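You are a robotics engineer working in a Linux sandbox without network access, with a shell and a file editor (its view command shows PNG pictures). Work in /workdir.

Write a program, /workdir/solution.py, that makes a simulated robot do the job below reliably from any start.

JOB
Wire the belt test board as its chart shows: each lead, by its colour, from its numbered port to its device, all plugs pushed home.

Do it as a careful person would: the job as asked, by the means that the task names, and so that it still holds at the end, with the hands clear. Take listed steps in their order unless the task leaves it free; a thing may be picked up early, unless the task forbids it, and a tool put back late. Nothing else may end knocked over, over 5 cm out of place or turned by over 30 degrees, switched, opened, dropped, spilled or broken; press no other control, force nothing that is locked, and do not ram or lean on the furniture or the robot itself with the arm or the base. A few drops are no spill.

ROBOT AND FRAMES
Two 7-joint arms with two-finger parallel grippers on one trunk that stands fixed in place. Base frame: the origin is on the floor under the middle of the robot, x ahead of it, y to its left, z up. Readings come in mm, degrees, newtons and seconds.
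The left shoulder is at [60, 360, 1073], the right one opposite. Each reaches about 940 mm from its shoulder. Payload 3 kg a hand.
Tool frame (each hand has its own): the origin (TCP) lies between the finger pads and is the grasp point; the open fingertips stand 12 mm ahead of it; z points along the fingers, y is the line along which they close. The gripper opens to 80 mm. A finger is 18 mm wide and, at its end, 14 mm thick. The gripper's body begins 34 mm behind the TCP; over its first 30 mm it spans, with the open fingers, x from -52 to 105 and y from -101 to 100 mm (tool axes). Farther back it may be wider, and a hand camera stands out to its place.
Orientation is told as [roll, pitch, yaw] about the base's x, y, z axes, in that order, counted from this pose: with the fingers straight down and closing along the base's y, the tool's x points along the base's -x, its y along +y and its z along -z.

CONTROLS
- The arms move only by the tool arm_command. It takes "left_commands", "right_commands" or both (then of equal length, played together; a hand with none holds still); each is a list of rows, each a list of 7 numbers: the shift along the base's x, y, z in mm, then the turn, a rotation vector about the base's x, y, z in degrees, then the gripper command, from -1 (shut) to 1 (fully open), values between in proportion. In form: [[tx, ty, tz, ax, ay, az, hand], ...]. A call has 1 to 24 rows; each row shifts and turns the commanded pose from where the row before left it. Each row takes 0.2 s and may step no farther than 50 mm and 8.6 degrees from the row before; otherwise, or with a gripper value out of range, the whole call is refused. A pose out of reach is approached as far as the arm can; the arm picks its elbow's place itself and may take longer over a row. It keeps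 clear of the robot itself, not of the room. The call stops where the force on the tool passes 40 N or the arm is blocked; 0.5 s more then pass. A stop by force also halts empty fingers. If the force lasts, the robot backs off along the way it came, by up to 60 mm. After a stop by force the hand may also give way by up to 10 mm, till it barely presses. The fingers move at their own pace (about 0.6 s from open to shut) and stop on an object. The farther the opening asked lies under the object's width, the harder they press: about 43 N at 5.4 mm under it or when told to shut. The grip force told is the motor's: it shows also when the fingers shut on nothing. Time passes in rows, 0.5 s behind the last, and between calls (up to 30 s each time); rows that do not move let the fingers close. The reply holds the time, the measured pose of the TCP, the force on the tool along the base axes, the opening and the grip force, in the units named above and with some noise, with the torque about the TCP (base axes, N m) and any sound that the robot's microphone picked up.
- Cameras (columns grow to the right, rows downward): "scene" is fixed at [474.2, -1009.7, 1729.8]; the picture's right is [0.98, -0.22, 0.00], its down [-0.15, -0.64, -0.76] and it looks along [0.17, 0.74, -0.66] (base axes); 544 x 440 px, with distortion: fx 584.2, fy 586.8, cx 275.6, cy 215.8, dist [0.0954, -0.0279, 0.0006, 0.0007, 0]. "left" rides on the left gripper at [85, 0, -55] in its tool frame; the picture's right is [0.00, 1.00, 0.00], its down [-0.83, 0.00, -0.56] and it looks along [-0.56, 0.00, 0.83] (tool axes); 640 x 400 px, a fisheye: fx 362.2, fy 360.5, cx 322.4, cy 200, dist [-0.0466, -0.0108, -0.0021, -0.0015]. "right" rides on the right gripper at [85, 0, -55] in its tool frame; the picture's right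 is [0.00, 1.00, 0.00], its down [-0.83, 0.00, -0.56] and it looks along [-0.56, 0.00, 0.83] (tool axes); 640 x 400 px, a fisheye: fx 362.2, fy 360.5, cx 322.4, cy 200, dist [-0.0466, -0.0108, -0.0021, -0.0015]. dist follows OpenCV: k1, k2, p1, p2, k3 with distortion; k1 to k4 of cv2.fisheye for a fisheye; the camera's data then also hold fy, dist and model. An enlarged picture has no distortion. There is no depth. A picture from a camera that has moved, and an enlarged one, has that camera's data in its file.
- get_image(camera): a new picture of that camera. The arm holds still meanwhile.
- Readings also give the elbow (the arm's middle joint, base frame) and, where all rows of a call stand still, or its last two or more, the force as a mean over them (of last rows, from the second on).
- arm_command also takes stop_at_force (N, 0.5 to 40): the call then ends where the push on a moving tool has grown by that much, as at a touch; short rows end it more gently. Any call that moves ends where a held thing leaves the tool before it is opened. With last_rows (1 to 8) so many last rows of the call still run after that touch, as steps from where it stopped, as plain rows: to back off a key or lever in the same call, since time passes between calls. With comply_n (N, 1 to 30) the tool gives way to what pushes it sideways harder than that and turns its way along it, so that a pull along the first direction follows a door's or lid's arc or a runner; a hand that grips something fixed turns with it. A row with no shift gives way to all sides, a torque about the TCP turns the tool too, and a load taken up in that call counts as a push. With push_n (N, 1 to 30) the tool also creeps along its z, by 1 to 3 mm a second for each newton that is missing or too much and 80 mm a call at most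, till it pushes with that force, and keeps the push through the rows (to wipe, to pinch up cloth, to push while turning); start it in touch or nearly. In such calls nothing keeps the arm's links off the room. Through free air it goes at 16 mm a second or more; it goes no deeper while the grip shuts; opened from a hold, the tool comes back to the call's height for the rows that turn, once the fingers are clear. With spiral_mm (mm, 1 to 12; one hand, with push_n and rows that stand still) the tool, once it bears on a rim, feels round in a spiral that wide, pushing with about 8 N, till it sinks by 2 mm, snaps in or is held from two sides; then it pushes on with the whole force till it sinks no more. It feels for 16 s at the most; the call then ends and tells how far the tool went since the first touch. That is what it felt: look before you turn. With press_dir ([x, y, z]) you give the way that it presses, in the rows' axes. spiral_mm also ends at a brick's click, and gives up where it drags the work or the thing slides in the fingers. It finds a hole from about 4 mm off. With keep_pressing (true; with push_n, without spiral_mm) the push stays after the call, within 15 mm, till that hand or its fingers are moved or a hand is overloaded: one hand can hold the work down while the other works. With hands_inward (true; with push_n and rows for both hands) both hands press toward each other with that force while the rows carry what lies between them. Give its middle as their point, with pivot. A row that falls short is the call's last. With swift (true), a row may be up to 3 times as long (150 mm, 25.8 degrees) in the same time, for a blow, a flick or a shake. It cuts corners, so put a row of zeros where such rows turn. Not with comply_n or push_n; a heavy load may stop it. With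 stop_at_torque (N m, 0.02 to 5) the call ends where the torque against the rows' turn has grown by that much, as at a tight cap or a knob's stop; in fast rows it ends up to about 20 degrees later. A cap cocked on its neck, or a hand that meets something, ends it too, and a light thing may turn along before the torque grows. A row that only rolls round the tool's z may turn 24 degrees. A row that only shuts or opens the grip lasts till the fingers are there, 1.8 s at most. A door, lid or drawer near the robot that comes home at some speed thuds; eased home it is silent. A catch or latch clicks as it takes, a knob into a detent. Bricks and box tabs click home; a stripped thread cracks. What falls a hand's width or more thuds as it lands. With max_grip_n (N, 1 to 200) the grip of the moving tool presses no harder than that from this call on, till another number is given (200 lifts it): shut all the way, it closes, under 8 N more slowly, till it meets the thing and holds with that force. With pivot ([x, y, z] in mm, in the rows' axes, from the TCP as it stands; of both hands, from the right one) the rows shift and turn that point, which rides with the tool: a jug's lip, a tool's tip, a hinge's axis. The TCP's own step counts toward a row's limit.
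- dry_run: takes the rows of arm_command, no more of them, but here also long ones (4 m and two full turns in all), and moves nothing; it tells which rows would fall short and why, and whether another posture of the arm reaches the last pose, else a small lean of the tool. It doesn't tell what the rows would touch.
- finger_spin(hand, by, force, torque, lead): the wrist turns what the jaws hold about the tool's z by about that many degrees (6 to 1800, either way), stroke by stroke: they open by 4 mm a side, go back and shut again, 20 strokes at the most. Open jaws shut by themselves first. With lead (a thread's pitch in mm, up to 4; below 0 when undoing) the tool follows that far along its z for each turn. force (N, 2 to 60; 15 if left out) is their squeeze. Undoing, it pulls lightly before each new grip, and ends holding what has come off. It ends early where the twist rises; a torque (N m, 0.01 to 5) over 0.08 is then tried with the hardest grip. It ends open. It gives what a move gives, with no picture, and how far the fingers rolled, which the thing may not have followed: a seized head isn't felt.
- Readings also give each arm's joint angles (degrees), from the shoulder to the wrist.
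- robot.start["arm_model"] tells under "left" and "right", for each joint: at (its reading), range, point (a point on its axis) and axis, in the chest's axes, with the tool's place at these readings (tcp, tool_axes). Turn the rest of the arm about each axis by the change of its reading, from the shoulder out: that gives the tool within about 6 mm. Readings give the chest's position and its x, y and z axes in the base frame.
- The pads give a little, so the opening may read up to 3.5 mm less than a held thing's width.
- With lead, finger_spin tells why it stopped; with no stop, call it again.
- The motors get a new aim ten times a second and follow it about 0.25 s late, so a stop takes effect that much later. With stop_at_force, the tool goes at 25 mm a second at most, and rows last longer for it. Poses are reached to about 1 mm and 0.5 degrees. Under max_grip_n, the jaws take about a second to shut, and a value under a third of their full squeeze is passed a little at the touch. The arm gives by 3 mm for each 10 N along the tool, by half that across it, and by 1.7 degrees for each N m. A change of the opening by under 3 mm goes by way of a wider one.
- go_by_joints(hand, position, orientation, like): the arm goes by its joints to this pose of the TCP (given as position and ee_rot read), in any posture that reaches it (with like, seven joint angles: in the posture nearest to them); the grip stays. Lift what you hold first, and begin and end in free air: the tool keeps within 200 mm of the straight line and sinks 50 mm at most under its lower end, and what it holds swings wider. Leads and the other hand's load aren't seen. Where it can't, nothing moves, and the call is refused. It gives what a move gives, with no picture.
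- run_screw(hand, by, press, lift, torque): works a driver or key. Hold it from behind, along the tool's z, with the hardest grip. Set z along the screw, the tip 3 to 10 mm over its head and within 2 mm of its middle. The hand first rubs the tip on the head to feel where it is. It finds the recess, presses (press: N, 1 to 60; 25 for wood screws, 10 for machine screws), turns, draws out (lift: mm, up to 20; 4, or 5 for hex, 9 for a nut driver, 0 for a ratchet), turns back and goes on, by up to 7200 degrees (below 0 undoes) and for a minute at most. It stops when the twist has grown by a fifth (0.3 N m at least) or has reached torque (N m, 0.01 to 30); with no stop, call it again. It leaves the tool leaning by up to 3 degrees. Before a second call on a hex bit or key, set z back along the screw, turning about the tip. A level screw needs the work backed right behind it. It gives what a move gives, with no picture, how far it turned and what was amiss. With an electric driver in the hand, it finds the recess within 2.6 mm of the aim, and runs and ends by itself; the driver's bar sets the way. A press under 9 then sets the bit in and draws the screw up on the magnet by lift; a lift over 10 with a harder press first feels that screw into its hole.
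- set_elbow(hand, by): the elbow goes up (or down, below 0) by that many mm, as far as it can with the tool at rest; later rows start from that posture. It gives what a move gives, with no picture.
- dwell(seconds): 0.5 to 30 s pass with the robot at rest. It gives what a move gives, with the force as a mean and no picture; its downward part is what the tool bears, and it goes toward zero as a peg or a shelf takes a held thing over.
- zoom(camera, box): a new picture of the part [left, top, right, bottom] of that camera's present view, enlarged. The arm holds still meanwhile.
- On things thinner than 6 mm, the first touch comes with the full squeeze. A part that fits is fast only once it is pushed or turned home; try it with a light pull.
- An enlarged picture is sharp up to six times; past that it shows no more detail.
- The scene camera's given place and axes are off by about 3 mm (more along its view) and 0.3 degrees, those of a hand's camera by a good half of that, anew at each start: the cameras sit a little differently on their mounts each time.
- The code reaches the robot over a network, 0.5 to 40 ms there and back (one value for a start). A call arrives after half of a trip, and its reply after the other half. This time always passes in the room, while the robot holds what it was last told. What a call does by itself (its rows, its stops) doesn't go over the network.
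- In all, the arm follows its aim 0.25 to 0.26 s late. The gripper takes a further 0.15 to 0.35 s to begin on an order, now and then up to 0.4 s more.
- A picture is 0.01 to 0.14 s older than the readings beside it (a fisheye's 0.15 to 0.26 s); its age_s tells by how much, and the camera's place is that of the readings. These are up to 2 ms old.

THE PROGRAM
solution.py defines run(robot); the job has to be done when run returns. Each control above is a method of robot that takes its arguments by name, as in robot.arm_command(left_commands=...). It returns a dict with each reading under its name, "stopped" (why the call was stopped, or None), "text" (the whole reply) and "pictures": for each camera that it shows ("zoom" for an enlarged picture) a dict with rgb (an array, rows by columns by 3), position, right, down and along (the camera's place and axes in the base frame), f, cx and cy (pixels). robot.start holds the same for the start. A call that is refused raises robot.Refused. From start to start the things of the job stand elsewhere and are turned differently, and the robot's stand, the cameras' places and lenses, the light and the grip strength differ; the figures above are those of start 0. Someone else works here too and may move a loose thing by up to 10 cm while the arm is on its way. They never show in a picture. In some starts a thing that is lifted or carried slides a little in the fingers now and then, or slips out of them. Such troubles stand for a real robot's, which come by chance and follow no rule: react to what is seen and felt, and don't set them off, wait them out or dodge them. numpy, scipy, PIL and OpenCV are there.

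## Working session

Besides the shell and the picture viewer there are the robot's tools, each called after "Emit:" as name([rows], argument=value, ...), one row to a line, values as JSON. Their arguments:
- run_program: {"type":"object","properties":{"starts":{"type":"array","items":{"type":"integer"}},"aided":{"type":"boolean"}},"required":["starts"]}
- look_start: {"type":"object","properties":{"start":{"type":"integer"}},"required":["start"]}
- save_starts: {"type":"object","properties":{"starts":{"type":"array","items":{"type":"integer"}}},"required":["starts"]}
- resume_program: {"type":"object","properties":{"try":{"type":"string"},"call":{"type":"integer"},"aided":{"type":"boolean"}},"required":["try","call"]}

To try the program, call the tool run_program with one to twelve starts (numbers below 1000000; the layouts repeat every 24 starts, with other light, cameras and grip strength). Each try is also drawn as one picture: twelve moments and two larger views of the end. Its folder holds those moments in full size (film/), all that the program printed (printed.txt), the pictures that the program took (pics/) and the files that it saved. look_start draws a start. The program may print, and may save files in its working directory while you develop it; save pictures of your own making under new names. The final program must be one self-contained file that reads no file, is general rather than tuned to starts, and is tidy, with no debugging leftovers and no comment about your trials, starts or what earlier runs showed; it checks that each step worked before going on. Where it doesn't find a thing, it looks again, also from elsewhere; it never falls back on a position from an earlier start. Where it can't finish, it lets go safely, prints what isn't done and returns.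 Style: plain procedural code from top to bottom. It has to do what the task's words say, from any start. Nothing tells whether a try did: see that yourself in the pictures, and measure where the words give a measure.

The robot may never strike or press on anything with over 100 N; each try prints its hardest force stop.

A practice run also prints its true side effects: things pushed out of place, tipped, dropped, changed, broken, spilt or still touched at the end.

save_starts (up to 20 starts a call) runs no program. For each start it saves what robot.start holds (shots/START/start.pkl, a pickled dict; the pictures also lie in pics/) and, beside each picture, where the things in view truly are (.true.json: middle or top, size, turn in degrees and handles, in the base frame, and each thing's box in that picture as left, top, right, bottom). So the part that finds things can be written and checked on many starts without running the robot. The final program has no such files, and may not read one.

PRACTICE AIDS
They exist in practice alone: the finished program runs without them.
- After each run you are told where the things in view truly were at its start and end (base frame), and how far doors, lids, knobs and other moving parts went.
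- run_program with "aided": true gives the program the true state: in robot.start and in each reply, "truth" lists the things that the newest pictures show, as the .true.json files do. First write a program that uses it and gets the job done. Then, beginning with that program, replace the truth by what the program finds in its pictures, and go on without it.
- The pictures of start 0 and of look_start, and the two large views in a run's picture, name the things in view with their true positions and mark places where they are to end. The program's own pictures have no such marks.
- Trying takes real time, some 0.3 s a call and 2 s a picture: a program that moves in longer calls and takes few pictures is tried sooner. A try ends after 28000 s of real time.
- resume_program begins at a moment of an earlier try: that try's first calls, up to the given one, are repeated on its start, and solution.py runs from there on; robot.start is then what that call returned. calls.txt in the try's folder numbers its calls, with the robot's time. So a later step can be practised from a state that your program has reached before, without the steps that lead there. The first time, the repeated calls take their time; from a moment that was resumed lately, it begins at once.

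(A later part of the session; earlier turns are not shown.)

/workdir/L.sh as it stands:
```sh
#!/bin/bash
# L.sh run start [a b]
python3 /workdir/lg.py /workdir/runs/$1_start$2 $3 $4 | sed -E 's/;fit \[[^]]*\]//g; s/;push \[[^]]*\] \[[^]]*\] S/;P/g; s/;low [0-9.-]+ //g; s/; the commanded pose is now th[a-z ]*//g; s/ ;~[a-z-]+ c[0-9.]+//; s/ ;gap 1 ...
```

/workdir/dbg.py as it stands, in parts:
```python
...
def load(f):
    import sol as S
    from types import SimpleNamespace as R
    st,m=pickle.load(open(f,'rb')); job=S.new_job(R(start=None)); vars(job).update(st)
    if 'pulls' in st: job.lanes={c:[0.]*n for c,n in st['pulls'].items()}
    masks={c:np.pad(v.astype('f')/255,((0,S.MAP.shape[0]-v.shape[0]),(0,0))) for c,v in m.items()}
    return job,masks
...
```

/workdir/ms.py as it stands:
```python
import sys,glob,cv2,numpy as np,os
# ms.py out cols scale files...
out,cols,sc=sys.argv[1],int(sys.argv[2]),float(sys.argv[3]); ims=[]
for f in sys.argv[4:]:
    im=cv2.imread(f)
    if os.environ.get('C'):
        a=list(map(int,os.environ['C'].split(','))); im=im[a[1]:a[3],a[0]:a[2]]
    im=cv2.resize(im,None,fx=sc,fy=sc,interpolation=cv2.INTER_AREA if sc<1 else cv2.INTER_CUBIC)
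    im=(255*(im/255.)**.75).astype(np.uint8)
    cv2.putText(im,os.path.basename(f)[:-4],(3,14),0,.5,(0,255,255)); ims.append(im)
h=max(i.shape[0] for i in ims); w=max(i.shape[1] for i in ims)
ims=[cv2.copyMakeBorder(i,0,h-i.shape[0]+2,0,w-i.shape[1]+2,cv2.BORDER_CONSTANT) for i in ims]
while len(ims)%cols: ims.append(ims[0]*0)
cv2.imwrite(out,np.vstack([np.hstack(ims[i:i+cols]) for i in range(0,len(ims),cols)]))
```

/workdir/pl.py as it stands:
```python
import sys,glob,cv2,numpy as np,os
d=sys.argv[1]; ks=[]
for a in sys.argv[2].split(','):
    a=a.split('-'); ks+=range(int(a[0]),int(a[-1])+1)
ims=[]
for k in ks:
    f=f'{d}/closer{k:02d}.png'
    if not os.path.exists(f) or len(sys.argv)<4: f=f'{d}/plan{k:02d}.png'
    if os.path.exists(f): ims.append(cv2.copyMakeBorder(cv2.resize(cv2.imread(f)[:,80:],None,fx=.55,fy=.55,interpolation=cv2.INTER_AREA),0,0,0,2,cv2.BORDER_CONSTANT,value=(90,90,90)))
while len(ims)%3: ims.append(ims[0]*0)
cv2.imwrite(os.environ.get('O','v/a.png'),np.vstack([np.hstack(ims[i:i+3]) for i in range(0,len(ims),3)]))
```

```bash
cd /workdir && for s in 100 107 117; do W=400 ./L.sh 037 $s | sed -E "s/;ELBOW[^;]*//g; s/;unwind[^;>]*//g" | cut -c1-200; echo; done
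```

```text
1 t=66 R blue>pull - c2.2 yaw 12 s1 w19 b235 at -96,-482 ;gap 3.7 
2 t=105 R purple>-255 c0.0 yaw -73 s1 w23 at -136,-46 ;TEST after tow purple ;tow 85 0.0 False >-160,0,90
3 t=186 R purple>-84 c0.0 yaw 95 s1 w23 at -164,-4 ;seated purple -84 1.0 true (3, [771.0, -84.0, 792.0], 90)
4 t=233 R purple>-255 c7.4 yaw -104 s-1 w23 at -143,-447 P
5 t=275 L yellow>shift - c3.5 yaw 25 s1 w26 b38 at -68,238 ;gap 2.9 ;shift [-126. 242. 14.] [-105. 273. 14.] 0.0
6 t=302 L yellow>84 c0.8 yaw -126 s1 w28 at -130,247 ;TEST at once yellow >-172,-48,-90
7 t=364 L yellow>84 c0.0 yaw -92 s1 w23 at -172,-40 
8 t=410 L yellow>-175 relay c0.0 yaw 42 s-1 w23 at -149,334 >-160,-176,-75
9 t=445 R yellow>-175 c1.4 yaw -87 s1 w36 at -155,-156 P
10 t=487 R green>shift - c2.2 yaw 97 s-1 w14 b56 at -162,-426 ;gap 3.3 ;shift [-207. -372. 14.] [-197. -428. 14.] 1.1
11 t=520 R green>42 c0.0 yaw 109 s-1 w23 at -207,-390 ;TEST after tow green ;tow -298 0.1 False >-172,48,90
12 t=616 R green>42 c0.0 yaw 85 s-1 w23 at -169,44 ;tow -368 1.3 False P ;seated green 42 1.0 true (12, [771.0, 42.0, 792.0], 90)
13 t=673 R green>335 relay c0.0 yaw -81 s1 w23 at -141,-331 >-160,224,75 
14 t=712 L green>335 c0.0 yaw 85 s-1 w23 at -159,219 P
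15 t=758 R blue>-42 c0.0 yaw 73 s-1 w23 at -219,-336 ;TEST at once blue >-172,96,90
16 t=817 L blue>-42 c0.0 yaw 82 s-1 w23 at -174,96 P
17 t=855 R blue>210 relay c1.4 yaw -90 s1 w36 at -116,-317 >-172,-192,-90
18 t=889 L blue>210 c0.0 yaw -77 s1 w23 at -173,-184 ;end 979.0


1 t=62 R green>pull - c0.5 yaw 5 s1 w14 b245 at -142,-495 ;gap 3.3 
2 t=102 R blue>pull - c0.4 yaw -7 s-1 w14 b235 at -43,-410 ;gap 3.1 ;E
3 t=143 R purple>-255 c1.4 yaw -78 s1 w36 at -141,-8 ;TEST after tow purple ;tow 85 0.0 False >-160,-384,-90
4 t=230 R purple>-255 c0.0 yaw -87 s1 w23 at -157,-383 P
5 t=275 R purple>-84 c0.0 yaw 55 s-1 w23 at -104,31 
6 t=318 L yellow>shift - c3.5 yaw -85 s1 w19 b137 at -54,405 ;gap 3.2 ;shift [-143. 302. 14.] [-93. 437. 14.] 0.2 
7 t=356 L yellow>shift - c3.4 yaw -73 s1 w19 b110 at -77,384 ;gap 3.4 ;shift [-188. 303. 14.] [-173. 413. 14.] 1.0 
8 t=388 L yellow>84 c0.4 yaw -112 s1 w28 at -212,325 ;TEST at once yellow >-172,-48,-90
9 t=448 L yellow>84 c0.0 yaw -89 s1 w23 at -170,-44 
10 t=493 L yellow>-175 relay c0.0 yaw 49 s-1 w23 at -113,353 >-160,192,90
11 t=528 R yellow>-175 c0.0 yaw 71 s-1 w23 at -162,189 
12 t=575 R green>42 c0.0 yaw 93 s-1 w23 at -193,-440 ;TEST after tow green ;tow -308 0.3 False >-172,48,90
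13 t=676 L green>335 c0.0 yaw 74 s-1 w23 at -139,46 ;tow -5 0.7 False P
14 t=734 L green>42 c0.0 yaw -89 s1 w23 at -177,-76 ;gap 0.0
15 t=761 L green>42 c0.0 yaw -95 s1 w23 at -171,-32 
16 t=804 R blue>shift - c1.1 yaw 79 s-1 w14 b56 at -7,-563 ;gap 3.1 ;shift [ -73. -497. 14.] [ -92. -552. 14.] 0.0
17 t=841 R blue>-42 c0.0 yaw 86 s-1 w23 at -88,-509 ;TEST at once blue >-172,0,90
18 t=899 R blue>-42 c0.0 yaw 84 s-1 w23 at -166,-4 
19 t=944 R blue>210 relay c0.0 yaw -66 s1 w23 at -121,-381 >-136,208,75
20 t=980 L blue>210 c0.0 yaw 81 s-1 w23 at -135,200 P N N N N N ;end 1063.0

 
1 t=62 R blue>pull - c0.2 yaw -22 s-1 w14 b235 at -155,-423 ;gap 3.4 
2 t=104 R green>pull - c4.2 yaw -81 s-1 w14 b185 at -78,-471 ;low 4.9
3 t=131 R green>pull - c4.1 yaw 84 s1 w14 b185 at -28,-469 ;gap 3.1
4 t=174 R purple>-255 c0.0 yaw -77 s1 w23 at -132,-44 ;TEST after tow purple ;tow 85 0.1 False >-160,-432,-90
5 t=256 R purple>-84 c0.4 yaw 50 s-1 w28 at -98,-26 
6 t=300 R purple>-255 c0.0 yaw -73 s1 w23 at -156,-409 P
7 t=342 L orange>0 c0.0 yaw -83 s1 w23 at -211,243 ;TEST at once orange >-172,-48,-90
8 t=405 L orange>0 c0.0 yaw -89 s1 w23 at -170,-43 ;seated orange 0 1.0 true (8, [771.0, 0.0, 792.0], 90)
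9 t=447 L orange>-345 relay c0.0 yaw 66 s-1 w23 at -134,317 >-160,144,75
10 t=480 R orange>-345 c0.0 yaw 68 s-1 w23 at -165,144 
11 t=523 L yellow>84 c2.2 yaw -93 s1 w62 at -111,143 ;TEST after tow yellow ;tow 414 0.1 False >-172,-48,-90
12 t=609 L yellow>84 c0.0 yaw -84 s1 w23 at -168,-42 
13 t=653 L yellow>-175 relay c0.0 yaw 51 s-1 w23 at -125,357 >-160,176,90
14 t=688 R yellow>-175 c0.0 yaw 77 s-1 w23 at -164,172 
15 t=733 R green>42 c0.2 yaw 34 s-1 w23 at -67,-475 ;TEST at once green >-172,48,90 ;outside [-314. -584. 130.] [ -66. -473. 60.] 
16 t=814 L green>42 c0.0 yaw 66 s-1 w23 at -172,46 P ;anew green ;tow 382 0.0 False  0.97 ;P True
19 t=918 L green>335 c0.0 yaw 83 s-1 w23 at -155,382 P N N N N N ;end 1002.8
```

```bash
cd /workdir && W=600 ./L.sh 037 113 | sed -E "s/;ELBOW[^;]*//g; s/;unwind[^;>]*//g; s/in row [0-9]+ \((left|right) hand\): the force on the tool passed its limit//g" | cut -c1-260 | head -42; python3 pl.py runs/037_start100 4-9; cp v/a.png v/b.png;  python3 pl.py runs/037_start107 4-9
```

```text
1 t=64 R blue>pull - c0.4 yaw 10 s1 w14 b245 at -32,-457 ;gap 3.2 
2 t=104 R green>pull - c0.4 yaw 8 s-1 w14 b245 at -162,-426 ;gap 3.3
3 t=141 R purple>-255 c0.4 yaw -81 s1 w28 at -210,-63 ;TEST after tow purple ;tow 85 0.0 False >-160,0,90 
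4 t=227 R purple>-84 c0.0 yaw 95 s1 w23 at -161,-2 ;anew purple ;tow -384 4.6 False  0.98 ;P True 
7 t=342 R purple>-255 c5.5 yaw -82 s1 w23 b12 at -160,-420 P
8 t=386 R green>42 c0.0 yaw 98 s-1 w23 at -192,-441 ;TEST at once green >-160,48,90
9 t=447 R green>42 c0.0 yaw 90 s-1 w23 at -159,44 ;tow -308 0.3 False P
10 t=505 R green>84 c1.2 yaw -64 s1 w44 at -155,-281 P
11 t=545 L orange>shift - c4.7 yaw -62 s1 w14 b137 at -118,275 ;gap 3.2 ;shift [-123. 182. 14.] [-161. 220. 14.] 0.0
12 t=579 L orange>shift - c4.3 yaw -39 s1 w25 b65 at -81,182 ;gap 3.4 ;shift [-148. 145. 14.] [-140. 158. 14.] 0.3
13 t=614 L orange>shift - c3.5 yaw -91 s1 w19 b47 at -130,135 ;gap 2.8 ;shift [-199. 118. 14.] [-174. 158. 14.] 3.5
14 t=646 L orange>0 c0.7 yaw -125 s1 w28 at -195,129 ;TEST after tow orange ;tow 340 0.0 False >-172,-48,-90
15 t=737 L orange>0 c0.0 yaw -90 s1 w23 at -172,-42 
16 t=781 R orange>-345 c0.0 yaw 21 s-1 w23 at -159,204 P ;seated orange -345 1.0 true (16, [771.0, -345.0, 792.0], 90)
17 t=822 L yellow>84 c2.6 yaw -157 s1 w36 at -78,280 ;STOP n426  at 40 N (th [700.0, 278.1, 780.2] [0.1, -9.9, -156.6]
18 t=847 R blue>-42 c0.0 yaw 95 s-1 w23 at -88,-515 ;TEST at once blue >-184,0,90
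19 t=908 R blue>-42 c0.0 yaw 100 s-1 w23 at -177,-7 ;anew blue ;tow -382 2.0 False  0.98 ;P True 
22 t=1019 R blue>210 relay c0.3 yaw -52 s1 w29 at -137,-339 >-160,208,75
23 t=1055 L blue>210 c0.0 yaw 92 s-1 w23 at -160,198 P
24 t=1100 L yellow>84 c5.5 yaw -84 s1 w47 at -78,280 ;STOP n575  at 40 N (th [701.2, 278.1, 780.4] [0.0, -10.0, -85.2]
25 t=1121 L yellow>shift - c1.6 yaw -102 s1 w19 b47 at -54,315 ;STOP n588  at 40 N (th [728.2, 317.8, 781.1] [-0.3, -9.9, -103.8]
26 t=1144 L yellow>shift - c2.6 yaw -95 s1 w14 b83 at -45,354 ;STOP n598  at 44 N (th [732.6, 355.0, 856.7] [0.0, -9.7, -95.2] ;~none
27 t=1161 L yellow>shift - c3.7 yaw -96 s1 w14 b146 at -44,417 ;gap 3.1 ;shift [-119. 309. 14.] [-83. 397. 14.] 0.0
28 t=1195 L yellow>84 c0.5 yaw -115 s1 w28 at -130,289 ;TEST after tow yellow ;tow 414 0.1 False >-172,-96,-90
29 t=1276 L yellow>84 c0.0 yaw -90 s1 w23 at -173,-95 ;tow 414 2.1 False  0.98 ;P False  0.99 ;STOP n681  at 40 N (th [749.0, 81.1, 798.9] [0.1, 2.7, 0.4]  0.99 >-184,-48,-90 ;seated green 84 1.0 true (29, [764.0, 83.0, 789.0], 97)
30 t=1385 L yellow>84 c0.0 yaw -90 s1 w23 at -184,-45 ;push [ 4.6 -0.9 1.5] [-9.5 0.8 -0.7] False  0.99 ;P False  0.99 ;P False >-124,432,90 ;Ig84:/764 N N ;anew green ;tow 372 4.4 False P ;anew green ;tow 412 3.9 False  0.97 ;P True
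35 t=1657 L green>84 c0.0 yaw 60 s-1 w23 at -69,407 ;STOP n840  at 40 N (th [714.1, 409.1, 780.1] [-0.1, -10.0, 61.7]
36 t=1676 L green>84 c3.9 yaw 91 s-1 w36 at -69,407 P
37 t=1721 L yellow>84 c0.0 yaw 93 s1 w23 at -121,433 ;tow 374 2.2 False  0.99 ;P False  1.0 ;STOP n900  at 45 N (th [756.2, 81.9, 805.1] [0.2, 2.5, 0.2]  1.0 ;STOP n905  at 41 N (th [756.6, 82.6, 803.7] [0.0, 2.5, 0.4] >-172,-96,-90 ;seated green 84 1.0 true (
38 t=1830 R yellow>-175 c0.4 yaw -76 s1 w28 at -172,-88 ;tow -475 3.7 False P ;seated yellow -175 1.0 true (38, [771.0, -175.0, 792.0], 90)
39 t=1888 R yellow>84 c1.4 yaw 11 s1 w36 at -15,-473  0.98 ;P False  0.99 >-160,160,75 ;seated green 84 1.0 true (39, [765.0, 84.0, 789.0], 96)
40 t=1944 L yellow>84 c0.0 yaw 77 s1 w23 at -167,150  0.92 ;STOP n1004  at 43 N (th [753.5, 81.9, 797.6] [-0.4, -22.3, 0.1] P ;Ib210:-0.47/770 ;Iy84:0.2/770 ;Ig84:/765 ;Ig42:0.74/770 ;Io0:0.35/770 ;Ib-42:-0.72/770 ;Ip-84:-0.47/770 ;Iy-175:-0.25/770 ;Ip-255:-0.
45 t=2184 L green>84 c0.4 yaw 107 s1 w28 at -225,382  0.99 ;STOP n1140  at 40 N (th [751.5, 81.1, 806.7] [-0.2, -10.0, -0.3]  0.99 ;STOP n1147  at 45 N (th [754.9, 81.6, 805.8] [-0.2, 3.6, 0.0]  0.99 >-160,256,75 ;seated yellow 84 1.0 true (45, [768.0, 84.0, 7
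46 t=2242 L green>84 c1.4 yaw 90 s1 w36 at -176,180  0.92 ;P False  0.99 ;P False  0.99 ;P False >-172,-96,-90 ;seated yellow 84 0.0 true (46, [765.0, 84.0, 789.0], 96) ;Iy84:/765
47 t=2324 L green>84 c0.4 yaw -26 s1 w28 at -132,-43 P N N ;anew yellow ;tow -475 5.7 False  0.98 ;P True
50 t=2430 R yellow>84 c0.0 yaw -30 s1 w23 at -141,-455  0.98 ;P False  0.99 >-148,208,75 ;seated green 84 1.0 true (50, [766.0, 84.0, 790.0], 95)
51 t=2484 L yellow>84 c0.0 yaw 76 s1 w23 at -147,187  0.91 ;STOP n1329  at 44 N (th [754.3, 79.4, 804.2] [-0.3, -23.6, -0.1]  0.93 ;P False P ;Ib210:-0.33/770 ;Iy84:-0.19/770 ;Ig84:/764 ;Ig42:0.52/770 ;Io0:0.31/770 ;Ib-42:-0.67/770 ;Ip-84:-0.65/770 ;Iy-175:-0.
54 t=2648 L green>84 c0.0 yaw 49 s1 w23 at -96,394  0.98 ;P False  0.99 ;STOP n1440  at 42 N (th [752.9, 81.8, 802.9] [0.3, -1.1, 0.0]  0.99 >-184,-32,-105 ;seated yellow 84 1.0 true (54, [767.0, 84.0, 790.0], 94) ;Ip-84:-0.7/770
55 t=2716 L green>84 c0.0 yaw -55 s1 w23 at -169,-15 ;P False  0.99 ;P False  0.99 >-184,352,90 ;seated yellow 84 0.0 true (55, [766.0, 84.0, 790.0], 95) ;Iy84:/766 N ;seated blue -42 0.34 true (56, [770.0, -41.0, 792.0], 89) ;Ib-42:0.86/770 N ;anew yellow ;to
58 t=2867 R yellow>84 c0.4 yaw -83 s1 w28 at -82,-481 P
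59 t=2910 L green>84 c0.0 yaw 52 s1 w23 at -200,337  0.98 ;P False  0.99 ;P False  0.99 >-184,304,90
```

View /workdir/v/b.png

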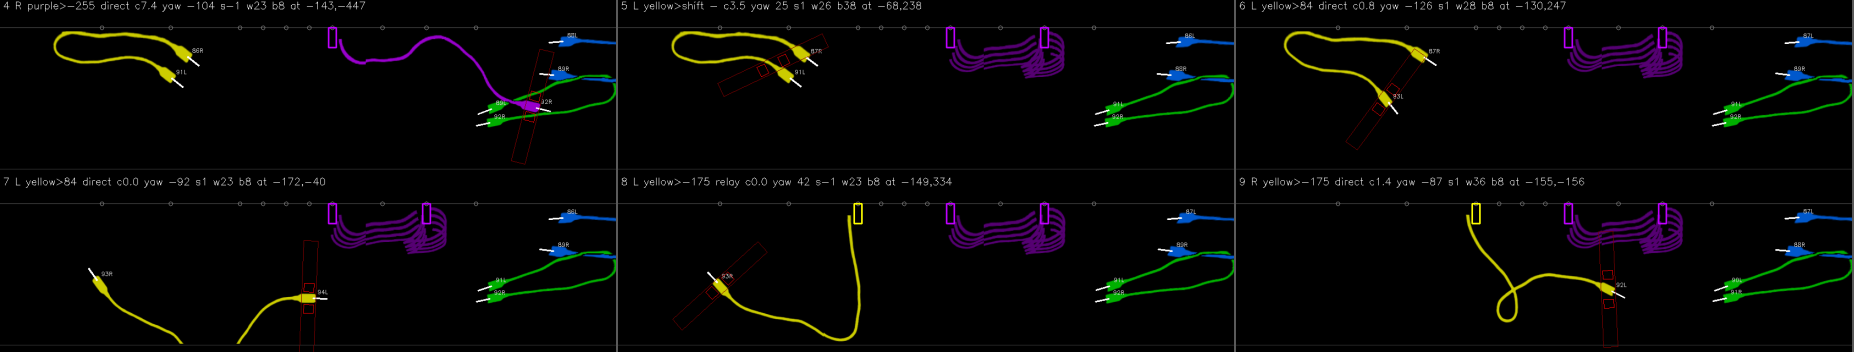

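View /workdir/v/a.png

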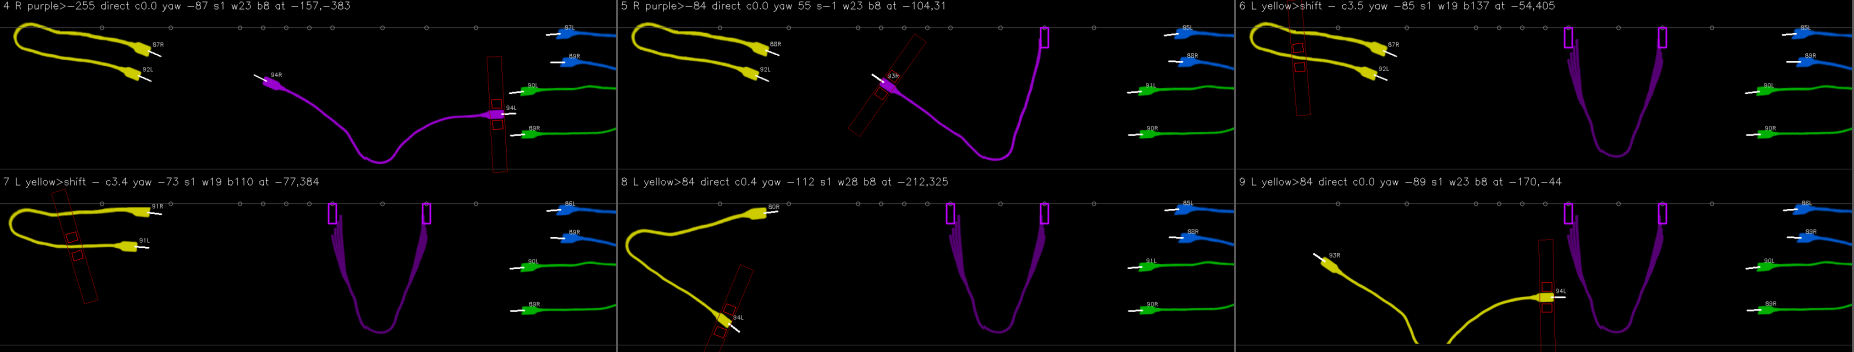

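```bash
cd /workdir && cat src/c_calib.py; head -12 runs/037_start113/log.txt | cut -c1-400
```

```text
# ---------------------------------------------------------------- sockets and calibration

def find_holes(pic, ys, zs):
    """Socket holes in a part of the board's front plane, as (y, z, pixels to the mm)."""
    pixels = project(pic, face_points(ys, zs))
    face = np.log(sample(pic.grey, pixels) + 6.0)
    r = np.hypot(*np.mgrid[-14:15, -14:15]) * FACE_STEP
    ring = np.exp(-((r - HOLE_RADIUS - 0.7) / 0.7) ** 2)
    disc = np.exp(-((r - HOLE_RADIUS + 1.3) / 0.9) ** 2)
    score = cv2.filter2D(face, -1, ring / ring.sum() - disc / disc.sum())
    sharpness = np.minimum(*(np.linalg.norm(np.gradient(pixels, axis=a), axis=-1) for a in (0, 1))) / FACE_STEP
    peaks = (score == ndimage.maximum_filter(score, 31)) & (score > 0.15) & (sharpness > 0.6)
    peaks &= ((pixels > 12) & (pixels < np.array(pic.grey.shape[::-1]) - 12)).all(-1)
    holes = []
    for i, j in np.argwhere(peaks[14:-14, 14:-14]) + 14:
        hole = face[i - 14:i + 15, j - 14:j + 15][r < HOLE_RADIUS + 1.2]
        if likeness(hole, hole[::-1]) > 0.8:
            dy, dz = (FACE_STEP * (a - c) / (2 * (a - 2 * b + c))
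                      for a, b, c in (score[i, j - 1:j + 2], score[i - 1:i + 2, j]))
            holes.append((ys[j] + dy, zs[i] + dz, sharpness[i, j]))
    return holes


def adjust(job, shots):
    """Fits the board frame, the sockets and the cameras' mounts to all holes seen in the shots."""
    seen = []
    for index, shot in enumerate(shots):
        pic = placed(job, shot, job.mount[shot["hand"]])
        for y, z, sharpness in find_holes(pic, np.arange(-480.0, 480, FACE_STEP),
                                          SOCKET_Z + np.arange(-14.0, 14, FACE_STEP)):
            seen.append((y, index, project(pic, [0.0, y, z]), sharpness))
    seen.sort(key=lambda sight: sight[0])
    if len(seen) < 4 * PORTS:
        raise GiveUp("the sockets weren't seen well enough")
    which = np.cumsum(np.diff([sight[0] for sight in seen], prepend=seen[0][0]) > 6)
    guess = ndimage.median([sight[0] for sight in seen], which, np.unique(which))
    ports = np.round(guess / PORT_PITCH) * PORT_PITCH
    is_port = (np.abs(guess) < PORTS / 2 * PORT_PITCH) & (np.abs(guess - ports) < 6)

    def misses(x):
        ys = np.where(is_port, ports, guess + x[16:])
        points = face_points(ys, [SOCKET_Z])[0] @ turn_z(x[15]).T + x[12:15]
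        pics = [placed(job, shot, x[:6] if shot["hand"] == "left" else x[6:12]) for shot in shots]
        pixels = [project(pics[index], points[k]) - pixel for (_, index, pixel, _), k in zip(seen, which)]
        return np.concatenate([np.ravel(pixels) / 0.35, x[:12] / np.tile(np.repeat([1.5, 0.2], 3), 2), x[12:] / 30])

    x = optimize.least_squares(misses, np.zeros(16 + len(guess)), loss="soft_l1", f_scale=2.0).x
    job.mount = {"left": x[:6], "right": x[6:12]}
    job.origin = job.origin + turn_z(job.board_yaw) @ x[12:15]
    job.board_yaw += x[15]
    job.sockets = []
    for k, y in enumerate(np.where(is_port, ports, guess + x[16:])):
        sights = sorted((sight for sight, own in zip(seen, which) if own == k), key=lambda sight: -sight[3])
        grid = face_points(y - np.arange(-44.0, 44), np.arange(LABEL_Z[1] + 2, LABEL_Z[0] - 2, -1))
        pics = [placed(job, shots[sight[1]], job.mount[shots[sight[1]]["hand"]]) for sight in sights[:2]]
        job.sockets.append(Record(y=y, is_port=is_port[k], labels=[sample(p.grey, project(p, grid)) for p in pics]))


def bench_colour(pic):
    """The colour in which the camera shows the bare bench."""
    x, y = np.meshgrid(np.arange(-150.0, -30, 3), pic.position[1] + np.arange(-90.0, 90, 3))
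    colour = np.median(sample(pic.rgb, project(pic, np.stack([x, y, 0 * x], -1))), axis=(0, 1))
    return (colour / colour.mean()).astype(np.float32)


def hue_masks(pic, white):
    """For each lead colour, how well the pixels show it, from 0 to 1."""
    hue, saturation, value = cv2.split(cv2.cvtColor(pic.rgb.astype(np.float32) / white, cv2.COLOR_RGB2HSV))
    lit = np.clip((value - 10) / 8, 0, 1)
    return {colour: lit * np.clip((17 - np.abs(wrap(hue - own))) / 4, 0, 1)
            * np.clip((saturation / full - 0.35) / 0.4, 0, 1) for colour, (own, full) in SHADES.items()}


# ---------------------------------------------------------------- the chart

def colour_bars(mask):
    """The left and right ends of the longest level bars in a mask."""
    _, labels, stats, _ = cv2.connectedComponentsWithStats((mask > 0.5).astype(np.uint8))
    bars = []
    for label in 1 + np.argsort(-stats[1:, 2])[:3]:
        rows, columns = np.nonzero(labels == label)
        if np.ptp(columns) > 50:
            line = np.polyfit(columns, rows, 1)
            if abs(line[0]) < 0.6 and np.ptp(rows - np.polyval(line, columns)) < np.ptp(columns) / 4:
                bars.append(np.array([[x, np.polyval(line, x)] for x in (columns.min(), columns.max())]))
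    return bars


def lettering(field):
    """The part of a chart's field that its lettering fills, without the frame."""
    ink = (field < 0.72 * np.percentile(field, 80)).astype(np.uint8)
    _, _, stats, middles = cv2.connectedComponentsWithStats(ink)
    left, top, width, height, area = stats.T
    letters = (height > 0.22 * len(field)) & (height < 0.68 * len(field)) & (area > 0.22 * width * height)
    letters &= (width > 3) & (np.abs(middles[:, 1] - len(field) / 2) < 0.15 * len(field))
    if not letters.any():
        return None
    return field[top[letters].min() - 2:(top + height)[letters].max() + 2,
                 max(left[letters].min() - 2, 0):(left + width)[letters].max() + 2]


def chart_rows(pic, white):
    """For each colour, the lettering to the left and to the right of its bar on the chart."""
    upright = Record(rgb=pic.rgb[::-1, ::-1])
    grey = np.ascontiguousarray(pic.grey[::-1, ::-1])
    masks = hue_masks(upright, white)
    layout = np.array([[x, 60.0 * row] for row in range(len(COLOURS)) for x in (0.0, 240.0)])
    for bars in product(*(colour_bars(masks[colour]) for colour in COLOURS)):
        order = np.argsort([bar[:, 1].mean() for bar in bars])
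        ends = np.concatenate([bars[k] for k in order])
        warp = cv2.findHomography(layout, ends)[0]
        if warp is None or np.abs(cv2.perspectiveTransform(layout[None], warp)[0] - ends).max() > 4:
            continue
        rows = {}
        for row, k in enumerate(order):
            fields = [np.stack(np.meshgrid(np.arange(*span), 60.0 * row + np.arange(-28, 28)), -1)
                     for span in ((-64.0, -8), (246.0, 398))]
            rows[COLOURS[k]] = [lettering(sample(grey, cv2.perspectiveTransform(field, warp))) for field in fields]
        return rows
    return None


def label_match(text, socket):
    """How well lettering from the chart fits the label under a socket."""
    best = 0.0
    if text is None:
        return best
    for height, stretch in product(range(11, 19), np.geomspace(0.8, 1.25, 9)):
        width = int(round(height * stretch * text.shape[1] / text.shape[0]))
        scaled = cv2.resize(text, (width, height), interpolation=cv2.INTER_AREA)
        for label in socket.labels:
            first = (label.shape[1] - width) // 2 - 3
            if first >= 0:
                fits = cv2.matchTemplate(label[:, first:first + width + 6], scaled, cv2.TM_CCOEFF_NORMED)
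                best = max(best, fits.max())
    return best


def match_chart(job, rows):
    """Each colour's port and device, or None where the labels don't clearly answer to the chart.

    One hidden entry in a column is the socket that the others leave over."""
    wiring = {colour: [] for colour in COLOURS}
    for column, is_port in enumerate((True, False)):
        sockets = [socket for socket in job.sockets if socket.is_port == is_port]
        if len(sockets) < len(COLOURS):
            return None
        scores = np.array([[label_match(rows[colour][column], socket) for socket in sockets] for colour in COLOURS])
        order = optimize.linear_sum_assignment(-scores)[1]
        clear = scores[range(len(COLOURS)), order] >= np.maximum(scores.max(1), 0.6)
        if clear.sum() < len(COLOURS) - (len(sockets) == len(COLOURS)):
            return None
        for colour, k in zip(COLOURS, order):
            wiring[colour].append(sockets[k].y)
        DEBUG("chart scores", scores.max(1).round(2), np.sort(scores, 1)[:, -2].round(2))
    return wiring


def study_board(job):
    """Calibrates on the sockets and reads the chart, from further places while anything is unclear."""
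    shots, charts = [], []
    for shift, rise in ((0, 0), (-50, 25), (60, 50)):
        for hand in HANDS:
            side = SIDE[hand]
            park(job, OTHER[hand])
            for x, y, z, yaw, lean in ((-95, 280, 160, 0, 28), (-100, 330, 115, -15, 15), (-85, 200, 115, -35, 10),
                                       (-85, 130, 115, 35, 10), (-80, 40, 115, 0, 20), (-140, 70, 190, 0, 20)):
                move(job, hand, [(np.array([x, side * (y + shift), z + rise], float), side * yaw, lean)], rest=SETTLE)
                shots.append(shoot(job, hand))
            job.white[hand] = bench_colour(placed(job, shots[-1], job.mount[hand]))
            move(job, hand, [(np.array([-95.0, side * (30 + 1.6 * shift), 370 + 1.5 * rise]), 0.0, 28.0)], rest=2)
            charts.append(chart_rows(look(job, hand, (120, 0, 520, 400)), job.white[hand]))
        adjust(job, shots)
        for rows in filter(None, charts):
            job.wiring = match_chart(job, rows)
            if job.wiring:
                return
    raise GiveUp("the chart couldn't be matched to the board's labels")


chart scores [0.95 0.99 0.99 0.98 0.95] [0.73 0.84 0.73 0.72 0.63]
chart scores [0.86 0.9  0.4  0.94 0.88] [0.58 0.41 0.39 0.42 0.43]
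leads {'o': 36.7, 'y': 32.7, 'g': 26.1, 'b': 58.3, 'p': 4.3}
plan 1 t=64 real 206 n38 R blue>pull - c0.4 yaw 10 s1 w14 b245 at -32,-457
closer 1 t=74 real 224 n41 R blue>pull - c0.4 yaw 10 s1 w14 b245 at -31,-460
lowered 0.0 True 14.5
shut 3.2 41.5 [ -31.2 -460.8   15.8]
ELBOW n48 arm_command [50.7, 362.7, 1397.1] [334.5, -510.1, 1169.8] [479.9, 380.3, 999.6] [0.0, 0.3, -0.2]
carry True None 3.2 [0.9 0.4 0.4]
ELBOW n49 arm_command [50.7, 362.7, 1397.1] [334.1, -510.4, 1172.0] [479.9, 380.4, 999.5] [0.0, 0.3, -0.2]
ELBOW n50 arm_command [50.7, 362.7, 1397.1] [335.5, -509.2, 1160.5] [479.9, 380.4, 999.5] [0.0, 0.3, -0.2]
ELBOW n51 arm_command [50.7, 362.7, 1397.1] [335.5, -509.2, 1160.5] [479.9, 380.4, 999.5] [0.0, 0.3, -0.2]
```

```bash
cd /workdir && python3 pl.py runs/037_start100 1-3; cp v/a.png v/b.png;  python3 pl.py runs/037_start107 1-4; cp v/a.png v/c.png; python3 pl.py runs/037_start117 14-20;  python3 - <<'EOF'
import cv2,numpy as np,dbg
ims=[cv2.imread('v/%s.png'%n) for n in 'bca']; w=max(i.shape[1] for i in ims)
cv2.imwrite('v/a.png',np.vstack([np.pad(i,((0,6),(0,w-i.shape[1]),(0,0)),constant_values=60) for i in ims]))
for d in ('037_start113','035_start113','034_start113'):
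    job,m=dbg.load('runs/%s/plan01.pkl'%d); print(job.origin.round(1),round(job.board_yaw,2),[(round(float(s.y),1),bool(s.is_port),len(s.labels)) for s in job.sockets], {k:v.round(2) for k,v in job.mount.items()})
EOF
head -40 runs/037_start113/calls.txt | cut -c1-100; cat src/b_board.py
```

```text
[783.7   1.1 739.2] 0.18 [(-345.2, False, 2), (-255.1, False, 2), (-175.0, False, 2), (-84.0, True, 2), (-42.0, True, 2), (-0.0, True, 2), (42.0, True, 2), (83.6, False, 2), (84.0, True, 2), (210.1, False, 2)] {'left': array([-0.49, -1.22, -0.47,  0.48, -0.16,  0.12]), 'right': array([ 3.32, -0.53, -3.81,  0.1 , -0.13,  0.14])}
[784.    0.8 738.5] 0.19 [(-345.1, False, 2), (-255.1, False, 2), (-175.1, False, 2), (-84.0, True, 2), (-42.0, True, 2), (-0.0, True, 2), (42.0, True, 2), (83.8, False, 2), (84.0, True, 2), (209.7, False, 1), (210.0, False, 2), (335.0, False, 2)] {'left': array([-0.8 , -1.49,  0.04,  0.47, -0.16,  0.13]), 'right': array([ 3.09, -0.95, -3.13,  0.1 , -0.13,  0.16])}
[783.9   1.1 739.6] 0.1 [(-345.2, False, 2), (-255.1, False, 2), (-175.0, False, 2), (-84.0, True, 2), (-42.0, True, 2), (-0.0, True, 2), (42.0, True, 2), (83.9, False, 2), (84.0, True, 2), (209.7, False, 1), (210.1, False, 2), (334.9, False, 2)] {'left': array([-0.4 , -0.66, -0.52,  0.51, -0.14,  0.09]), 'right': array([ 3.46, -0.09, -4.12,  0.06, -0.1 ,  0.09])}
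1 1.6 s arm_command
2 3.5 s arm_command
3 3.5 s get_image
4 6.5 s arm_command
5 6.6 s get_image
6 8.9 s arm_command
7 8.9 s get_image
8 11.3 s arm_command
9 11.3 s get_image
10 14.7 s arm_command
11 14.7 s get_image
12 17.5 s arm_command
13 17.5 s get_image
14 19.7 s arm_command
15 19.7 s get_image
16 21.6 s arm_command
17 21.7 s zoom
18 24.8 s arm_command
19 27.5 s arm_command
20 27.5 s get_image
21 29.9 s arm_command
22 29.9 s get_image
23 32.3 s arm_command
24 32.3 s get_image
25 35.7 s arm_command
26 35.7 s get_image
27 38.4 s arm_command
28 38.5 s get_image
29 40.6 s arm_command
30 40.6 s get_image
31 42.6 s arm_command
32 42.6 s zoom
33 60.0 s arm_command
34 60.0 s get_image
35 62.4 s arm_command
36 62.4 s get_image
37 64.1 s arm_command
38 64.2 s get_image
39 71.8 s arm_command
40 74.0 s arm_command
# ---------------------------------------------------------------- finding the board

def dark_spots(grey):
    """Middles of small, round, solid dark spots."""
    smooth = cv2.GaussianBlur(grey, (0, 0), 0.8)
    around = cv2.morphologyEx(smooth, cv2.MORPH_CLOSE, np.ones((21, 21), np.uint8))
    _, _, stats, middles = cv2.connectedComponentsWithStats((smooth < 0.62 * around).astype(np.uint8))
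    width, height, area = stats[:, 2], stats[:, 3], stats[:, 4]
    good = (area >= 8) & (area < 420) & (area > 0.6 * width * height)
    good &= np.maximum(width, height) < 2.5 * np.minimum(width, height)
    return middles[good]


def find_ports(pic):
    """The middle port's place and the board's yaw, from the row of holes over number labels."""
    spots = dark_spots(pic.grey)
    lines = rays(pic, spots)
    level = lines / np.maximum(-lines[:, 2:], 1e-3)
    offsets = (PORTS // 2 - np.arange(PORTS)) * PORT_PITCH
    grid = face_points(np.arange(-100.0, 101), np.arange(-42.0, 14))
    aside = np.abs(grid[..., 1, None] - offsets).min(-1)
    height = grid[..., 2] + SOCKET_Z
    pattern = 0.5 * ((aside < 10) & (height > LABEL_Z[0]) & (height < LABEL_Z[1]))
    pattern -= np.hypot(aside, grid[..., 2]) < HOLE_RADIUS
    best, best_score = None, 0.45
    for first in level:
        for last in level:
            span = first - last
            if span[1] <= 1.5 * abs(span[0]):
                continue
            drop = np.ptp(offsets) / np.linalg.norm(span)
            if not 40 < drop < 450:
                continue
            middle = pic.position + drop * (first + last) / 2
            holes = project(pic, middle + offsets[:, None] * unit(span))
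            if np.linalg.norm(holes[:, None] - spots, axis=-1).min(1).max() > 2.0:
                continue
            yaw = np.degrees(np.arctan2(-span[0], span[1]))
            score = likeness(pattern, sample(pic.grey, project(pic, middle + grid @ turn_z(yaw).T)))
            if score > best_score:
                best, best_score = (middle, yaw), score
    return best


def locate_board(job):
    """Looks for the junction box from one place after another and takes up the board frame."""
    for hand, place, lean in (("left", (600, 30, 950), 25), ("right", (600, -30, 950), 25),
                              ("left", (600, 160, 980), 25), ("right", (600, -160, 980), 25),
                              ("left", (520, 60, 1020), 20), ("right", (520, -60, 1020), 20)):
        move(job, hand, [(np.array(place, float), 0.0, lean)], rest=2)
        found = find_ports(look(job, hand))
        if found:
            job.origin, job.board_yaw = found[0] - [0, 0, SOCKET_Z], found[1]
            return hand
        park(job, hand)
    raise GiveUp("the junction box wasn't found")


def park(job, hand):
    """Takes the hand up and out of the other one's way."""
    rest = to_board(job, [480.0, 380.0 * SIDE[hand], 1000.0])
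    place, (yaw, lean, _) = pose(job, hand)
    if np.linalg.norm(place - rest) > 30:
        move(job, hand, [(at_height(place, max(place[2], rest[2] - 110)), yaw, lean), (rest, 0.0, 0.0)])
```

View /workdir/v/a.png

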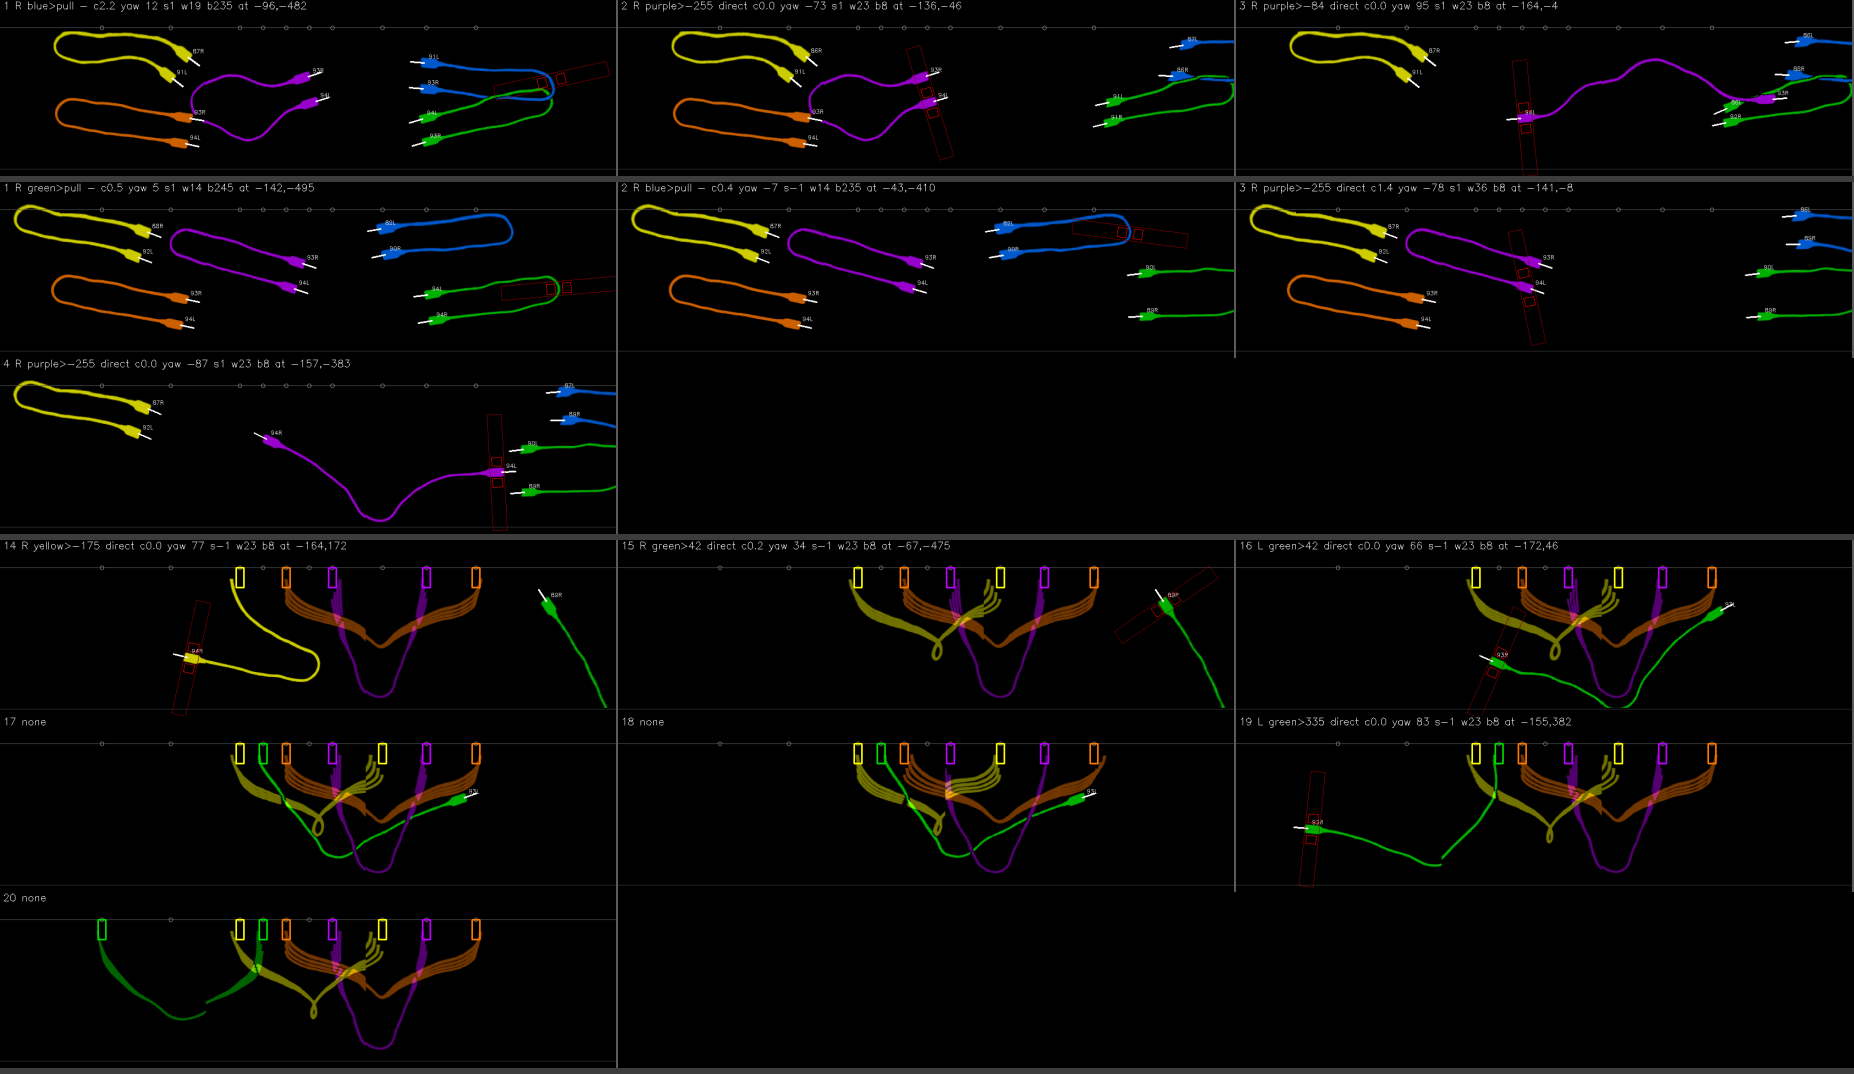

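```bash
cd /workdir && ls runs/037_start100/film runs/037_start107/film runs/037_start117/film | tr '\n' ' '; sed -n '/plan 2 /,/plan 3 /p' runs/037_start100/log.txt | cut -c1-150; sed -n '/plan 3 /,/plan 4 /p' runs/037_start107/log.txt | cut -c1-150; python3 pl.py runs/037_start117 1-6; cp v/a.png v/b.png; python3 ms.py v/a.png 3 1 $(ls runs/037_start100/film/0[2-4]* runs/037_start107/film/0[3-5]*)
```

```text
runs/037_start100/film: 00_0s.png 01_28s.png 02_84s.png 03_112s.png 04_181s.png 05_225s.png 06_312s.png 07_401s.png 08_558s.png 09_695s.png 10_903s.png 11_979s.png  runs/037_start107/film: 00_0s.png 01_42s.png 02_82s.png 03_127s.png 04_182s.png 05_266s.png 06_328s.png 07_458s.png 08_649s.png 09_853s.png 10_948s.png 11_1063s.png  runs/037_start117/film: 00_0s.png 01_43s.png 02_82s.png 03_127s.png 04_183s.png 05_240s.png 06_333s.png 07_421s.png 08_588s.png 09_804s.png 10_896s.png 11_1003s.png plan 2 t=105 real 295 n58 R purple>-255 direct c0.0 yaw -73 s1 w23 b8 at -136,-46
closer 2 t=115 real 312 n61 R purple>-255 direct c0.0 yaw -73 s1 w23 b8 at -135,-49
lowered 1.7 False 14.4
shut 13.8 33.1 [-135.7  -48.9   14.8]
TEST after tow purple
tow 85 0.0 False
carry True None 13.7 [ 0.   0.  -0.3]
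carry True None 13.7 [ 0.1  0.3 -0.1]
carry True None 13.7 [-0.2  0.8  0.1]
spot (array([-160.,    0.,   14.]), np.float64(90.0))
carry True None 13.7 [ 0.4  0.1 -0.6]
carry True None 13.7 [ 0.1 -1.6  0.5]
carry True None 13.8 [ 0.4 -0.9 -0.1]
carry True None 13.8 [-0.2 -0.2 -0.6]
leads {'y': 2.5, 'g': 32.8, 'b': 35.9, 'p': -12.9}
plan 3 t=186 real 517 n86 R purple>-84 direct c0.0 yaw 95 s1 w23 b8 at -164,-4
plan 3 t=143 real 383 n83 R purple>-255 direct c1.4 yaw -78 s1 w36 b8 at -141,-8
closer 3 t=153 real 397 n86 R purple>-255 direct c1.4 yaw -78 s1 w36 b8 at -142,-11
lowered 2.0 False 14.4
shut 13.9 42.5 [-144.2  -11.5   16.4]
TEST after tow purple
tow 85 0.0 False
carry True None 13.9 [ 0.5  0.9 -0.7]
carry True None 13.9 [0.3 0.6 0.2]
carry True None 13.9 [-0.7  1.  -0.8]
spot (array([-160., -384.,   14.]), np.float64(-90.0))
carry True None 13.9 [-0.7  0.2 -1.1]
carry True None 13.9 [ 0.1 -0.4 -0.9]
carry True None 13.9 [-0.6  0.   0. ]
carry True None 13.9 [-0.3  0.4  0.5]
leads {'y': 2.7, 'g': 30.9, 'b': 3.3, 'p': -12.5}
plan 4 t=230 real 608 n115 R purple>-255 direct c0.0 yaw -87 s1 w23 b8 at -157,-383
```

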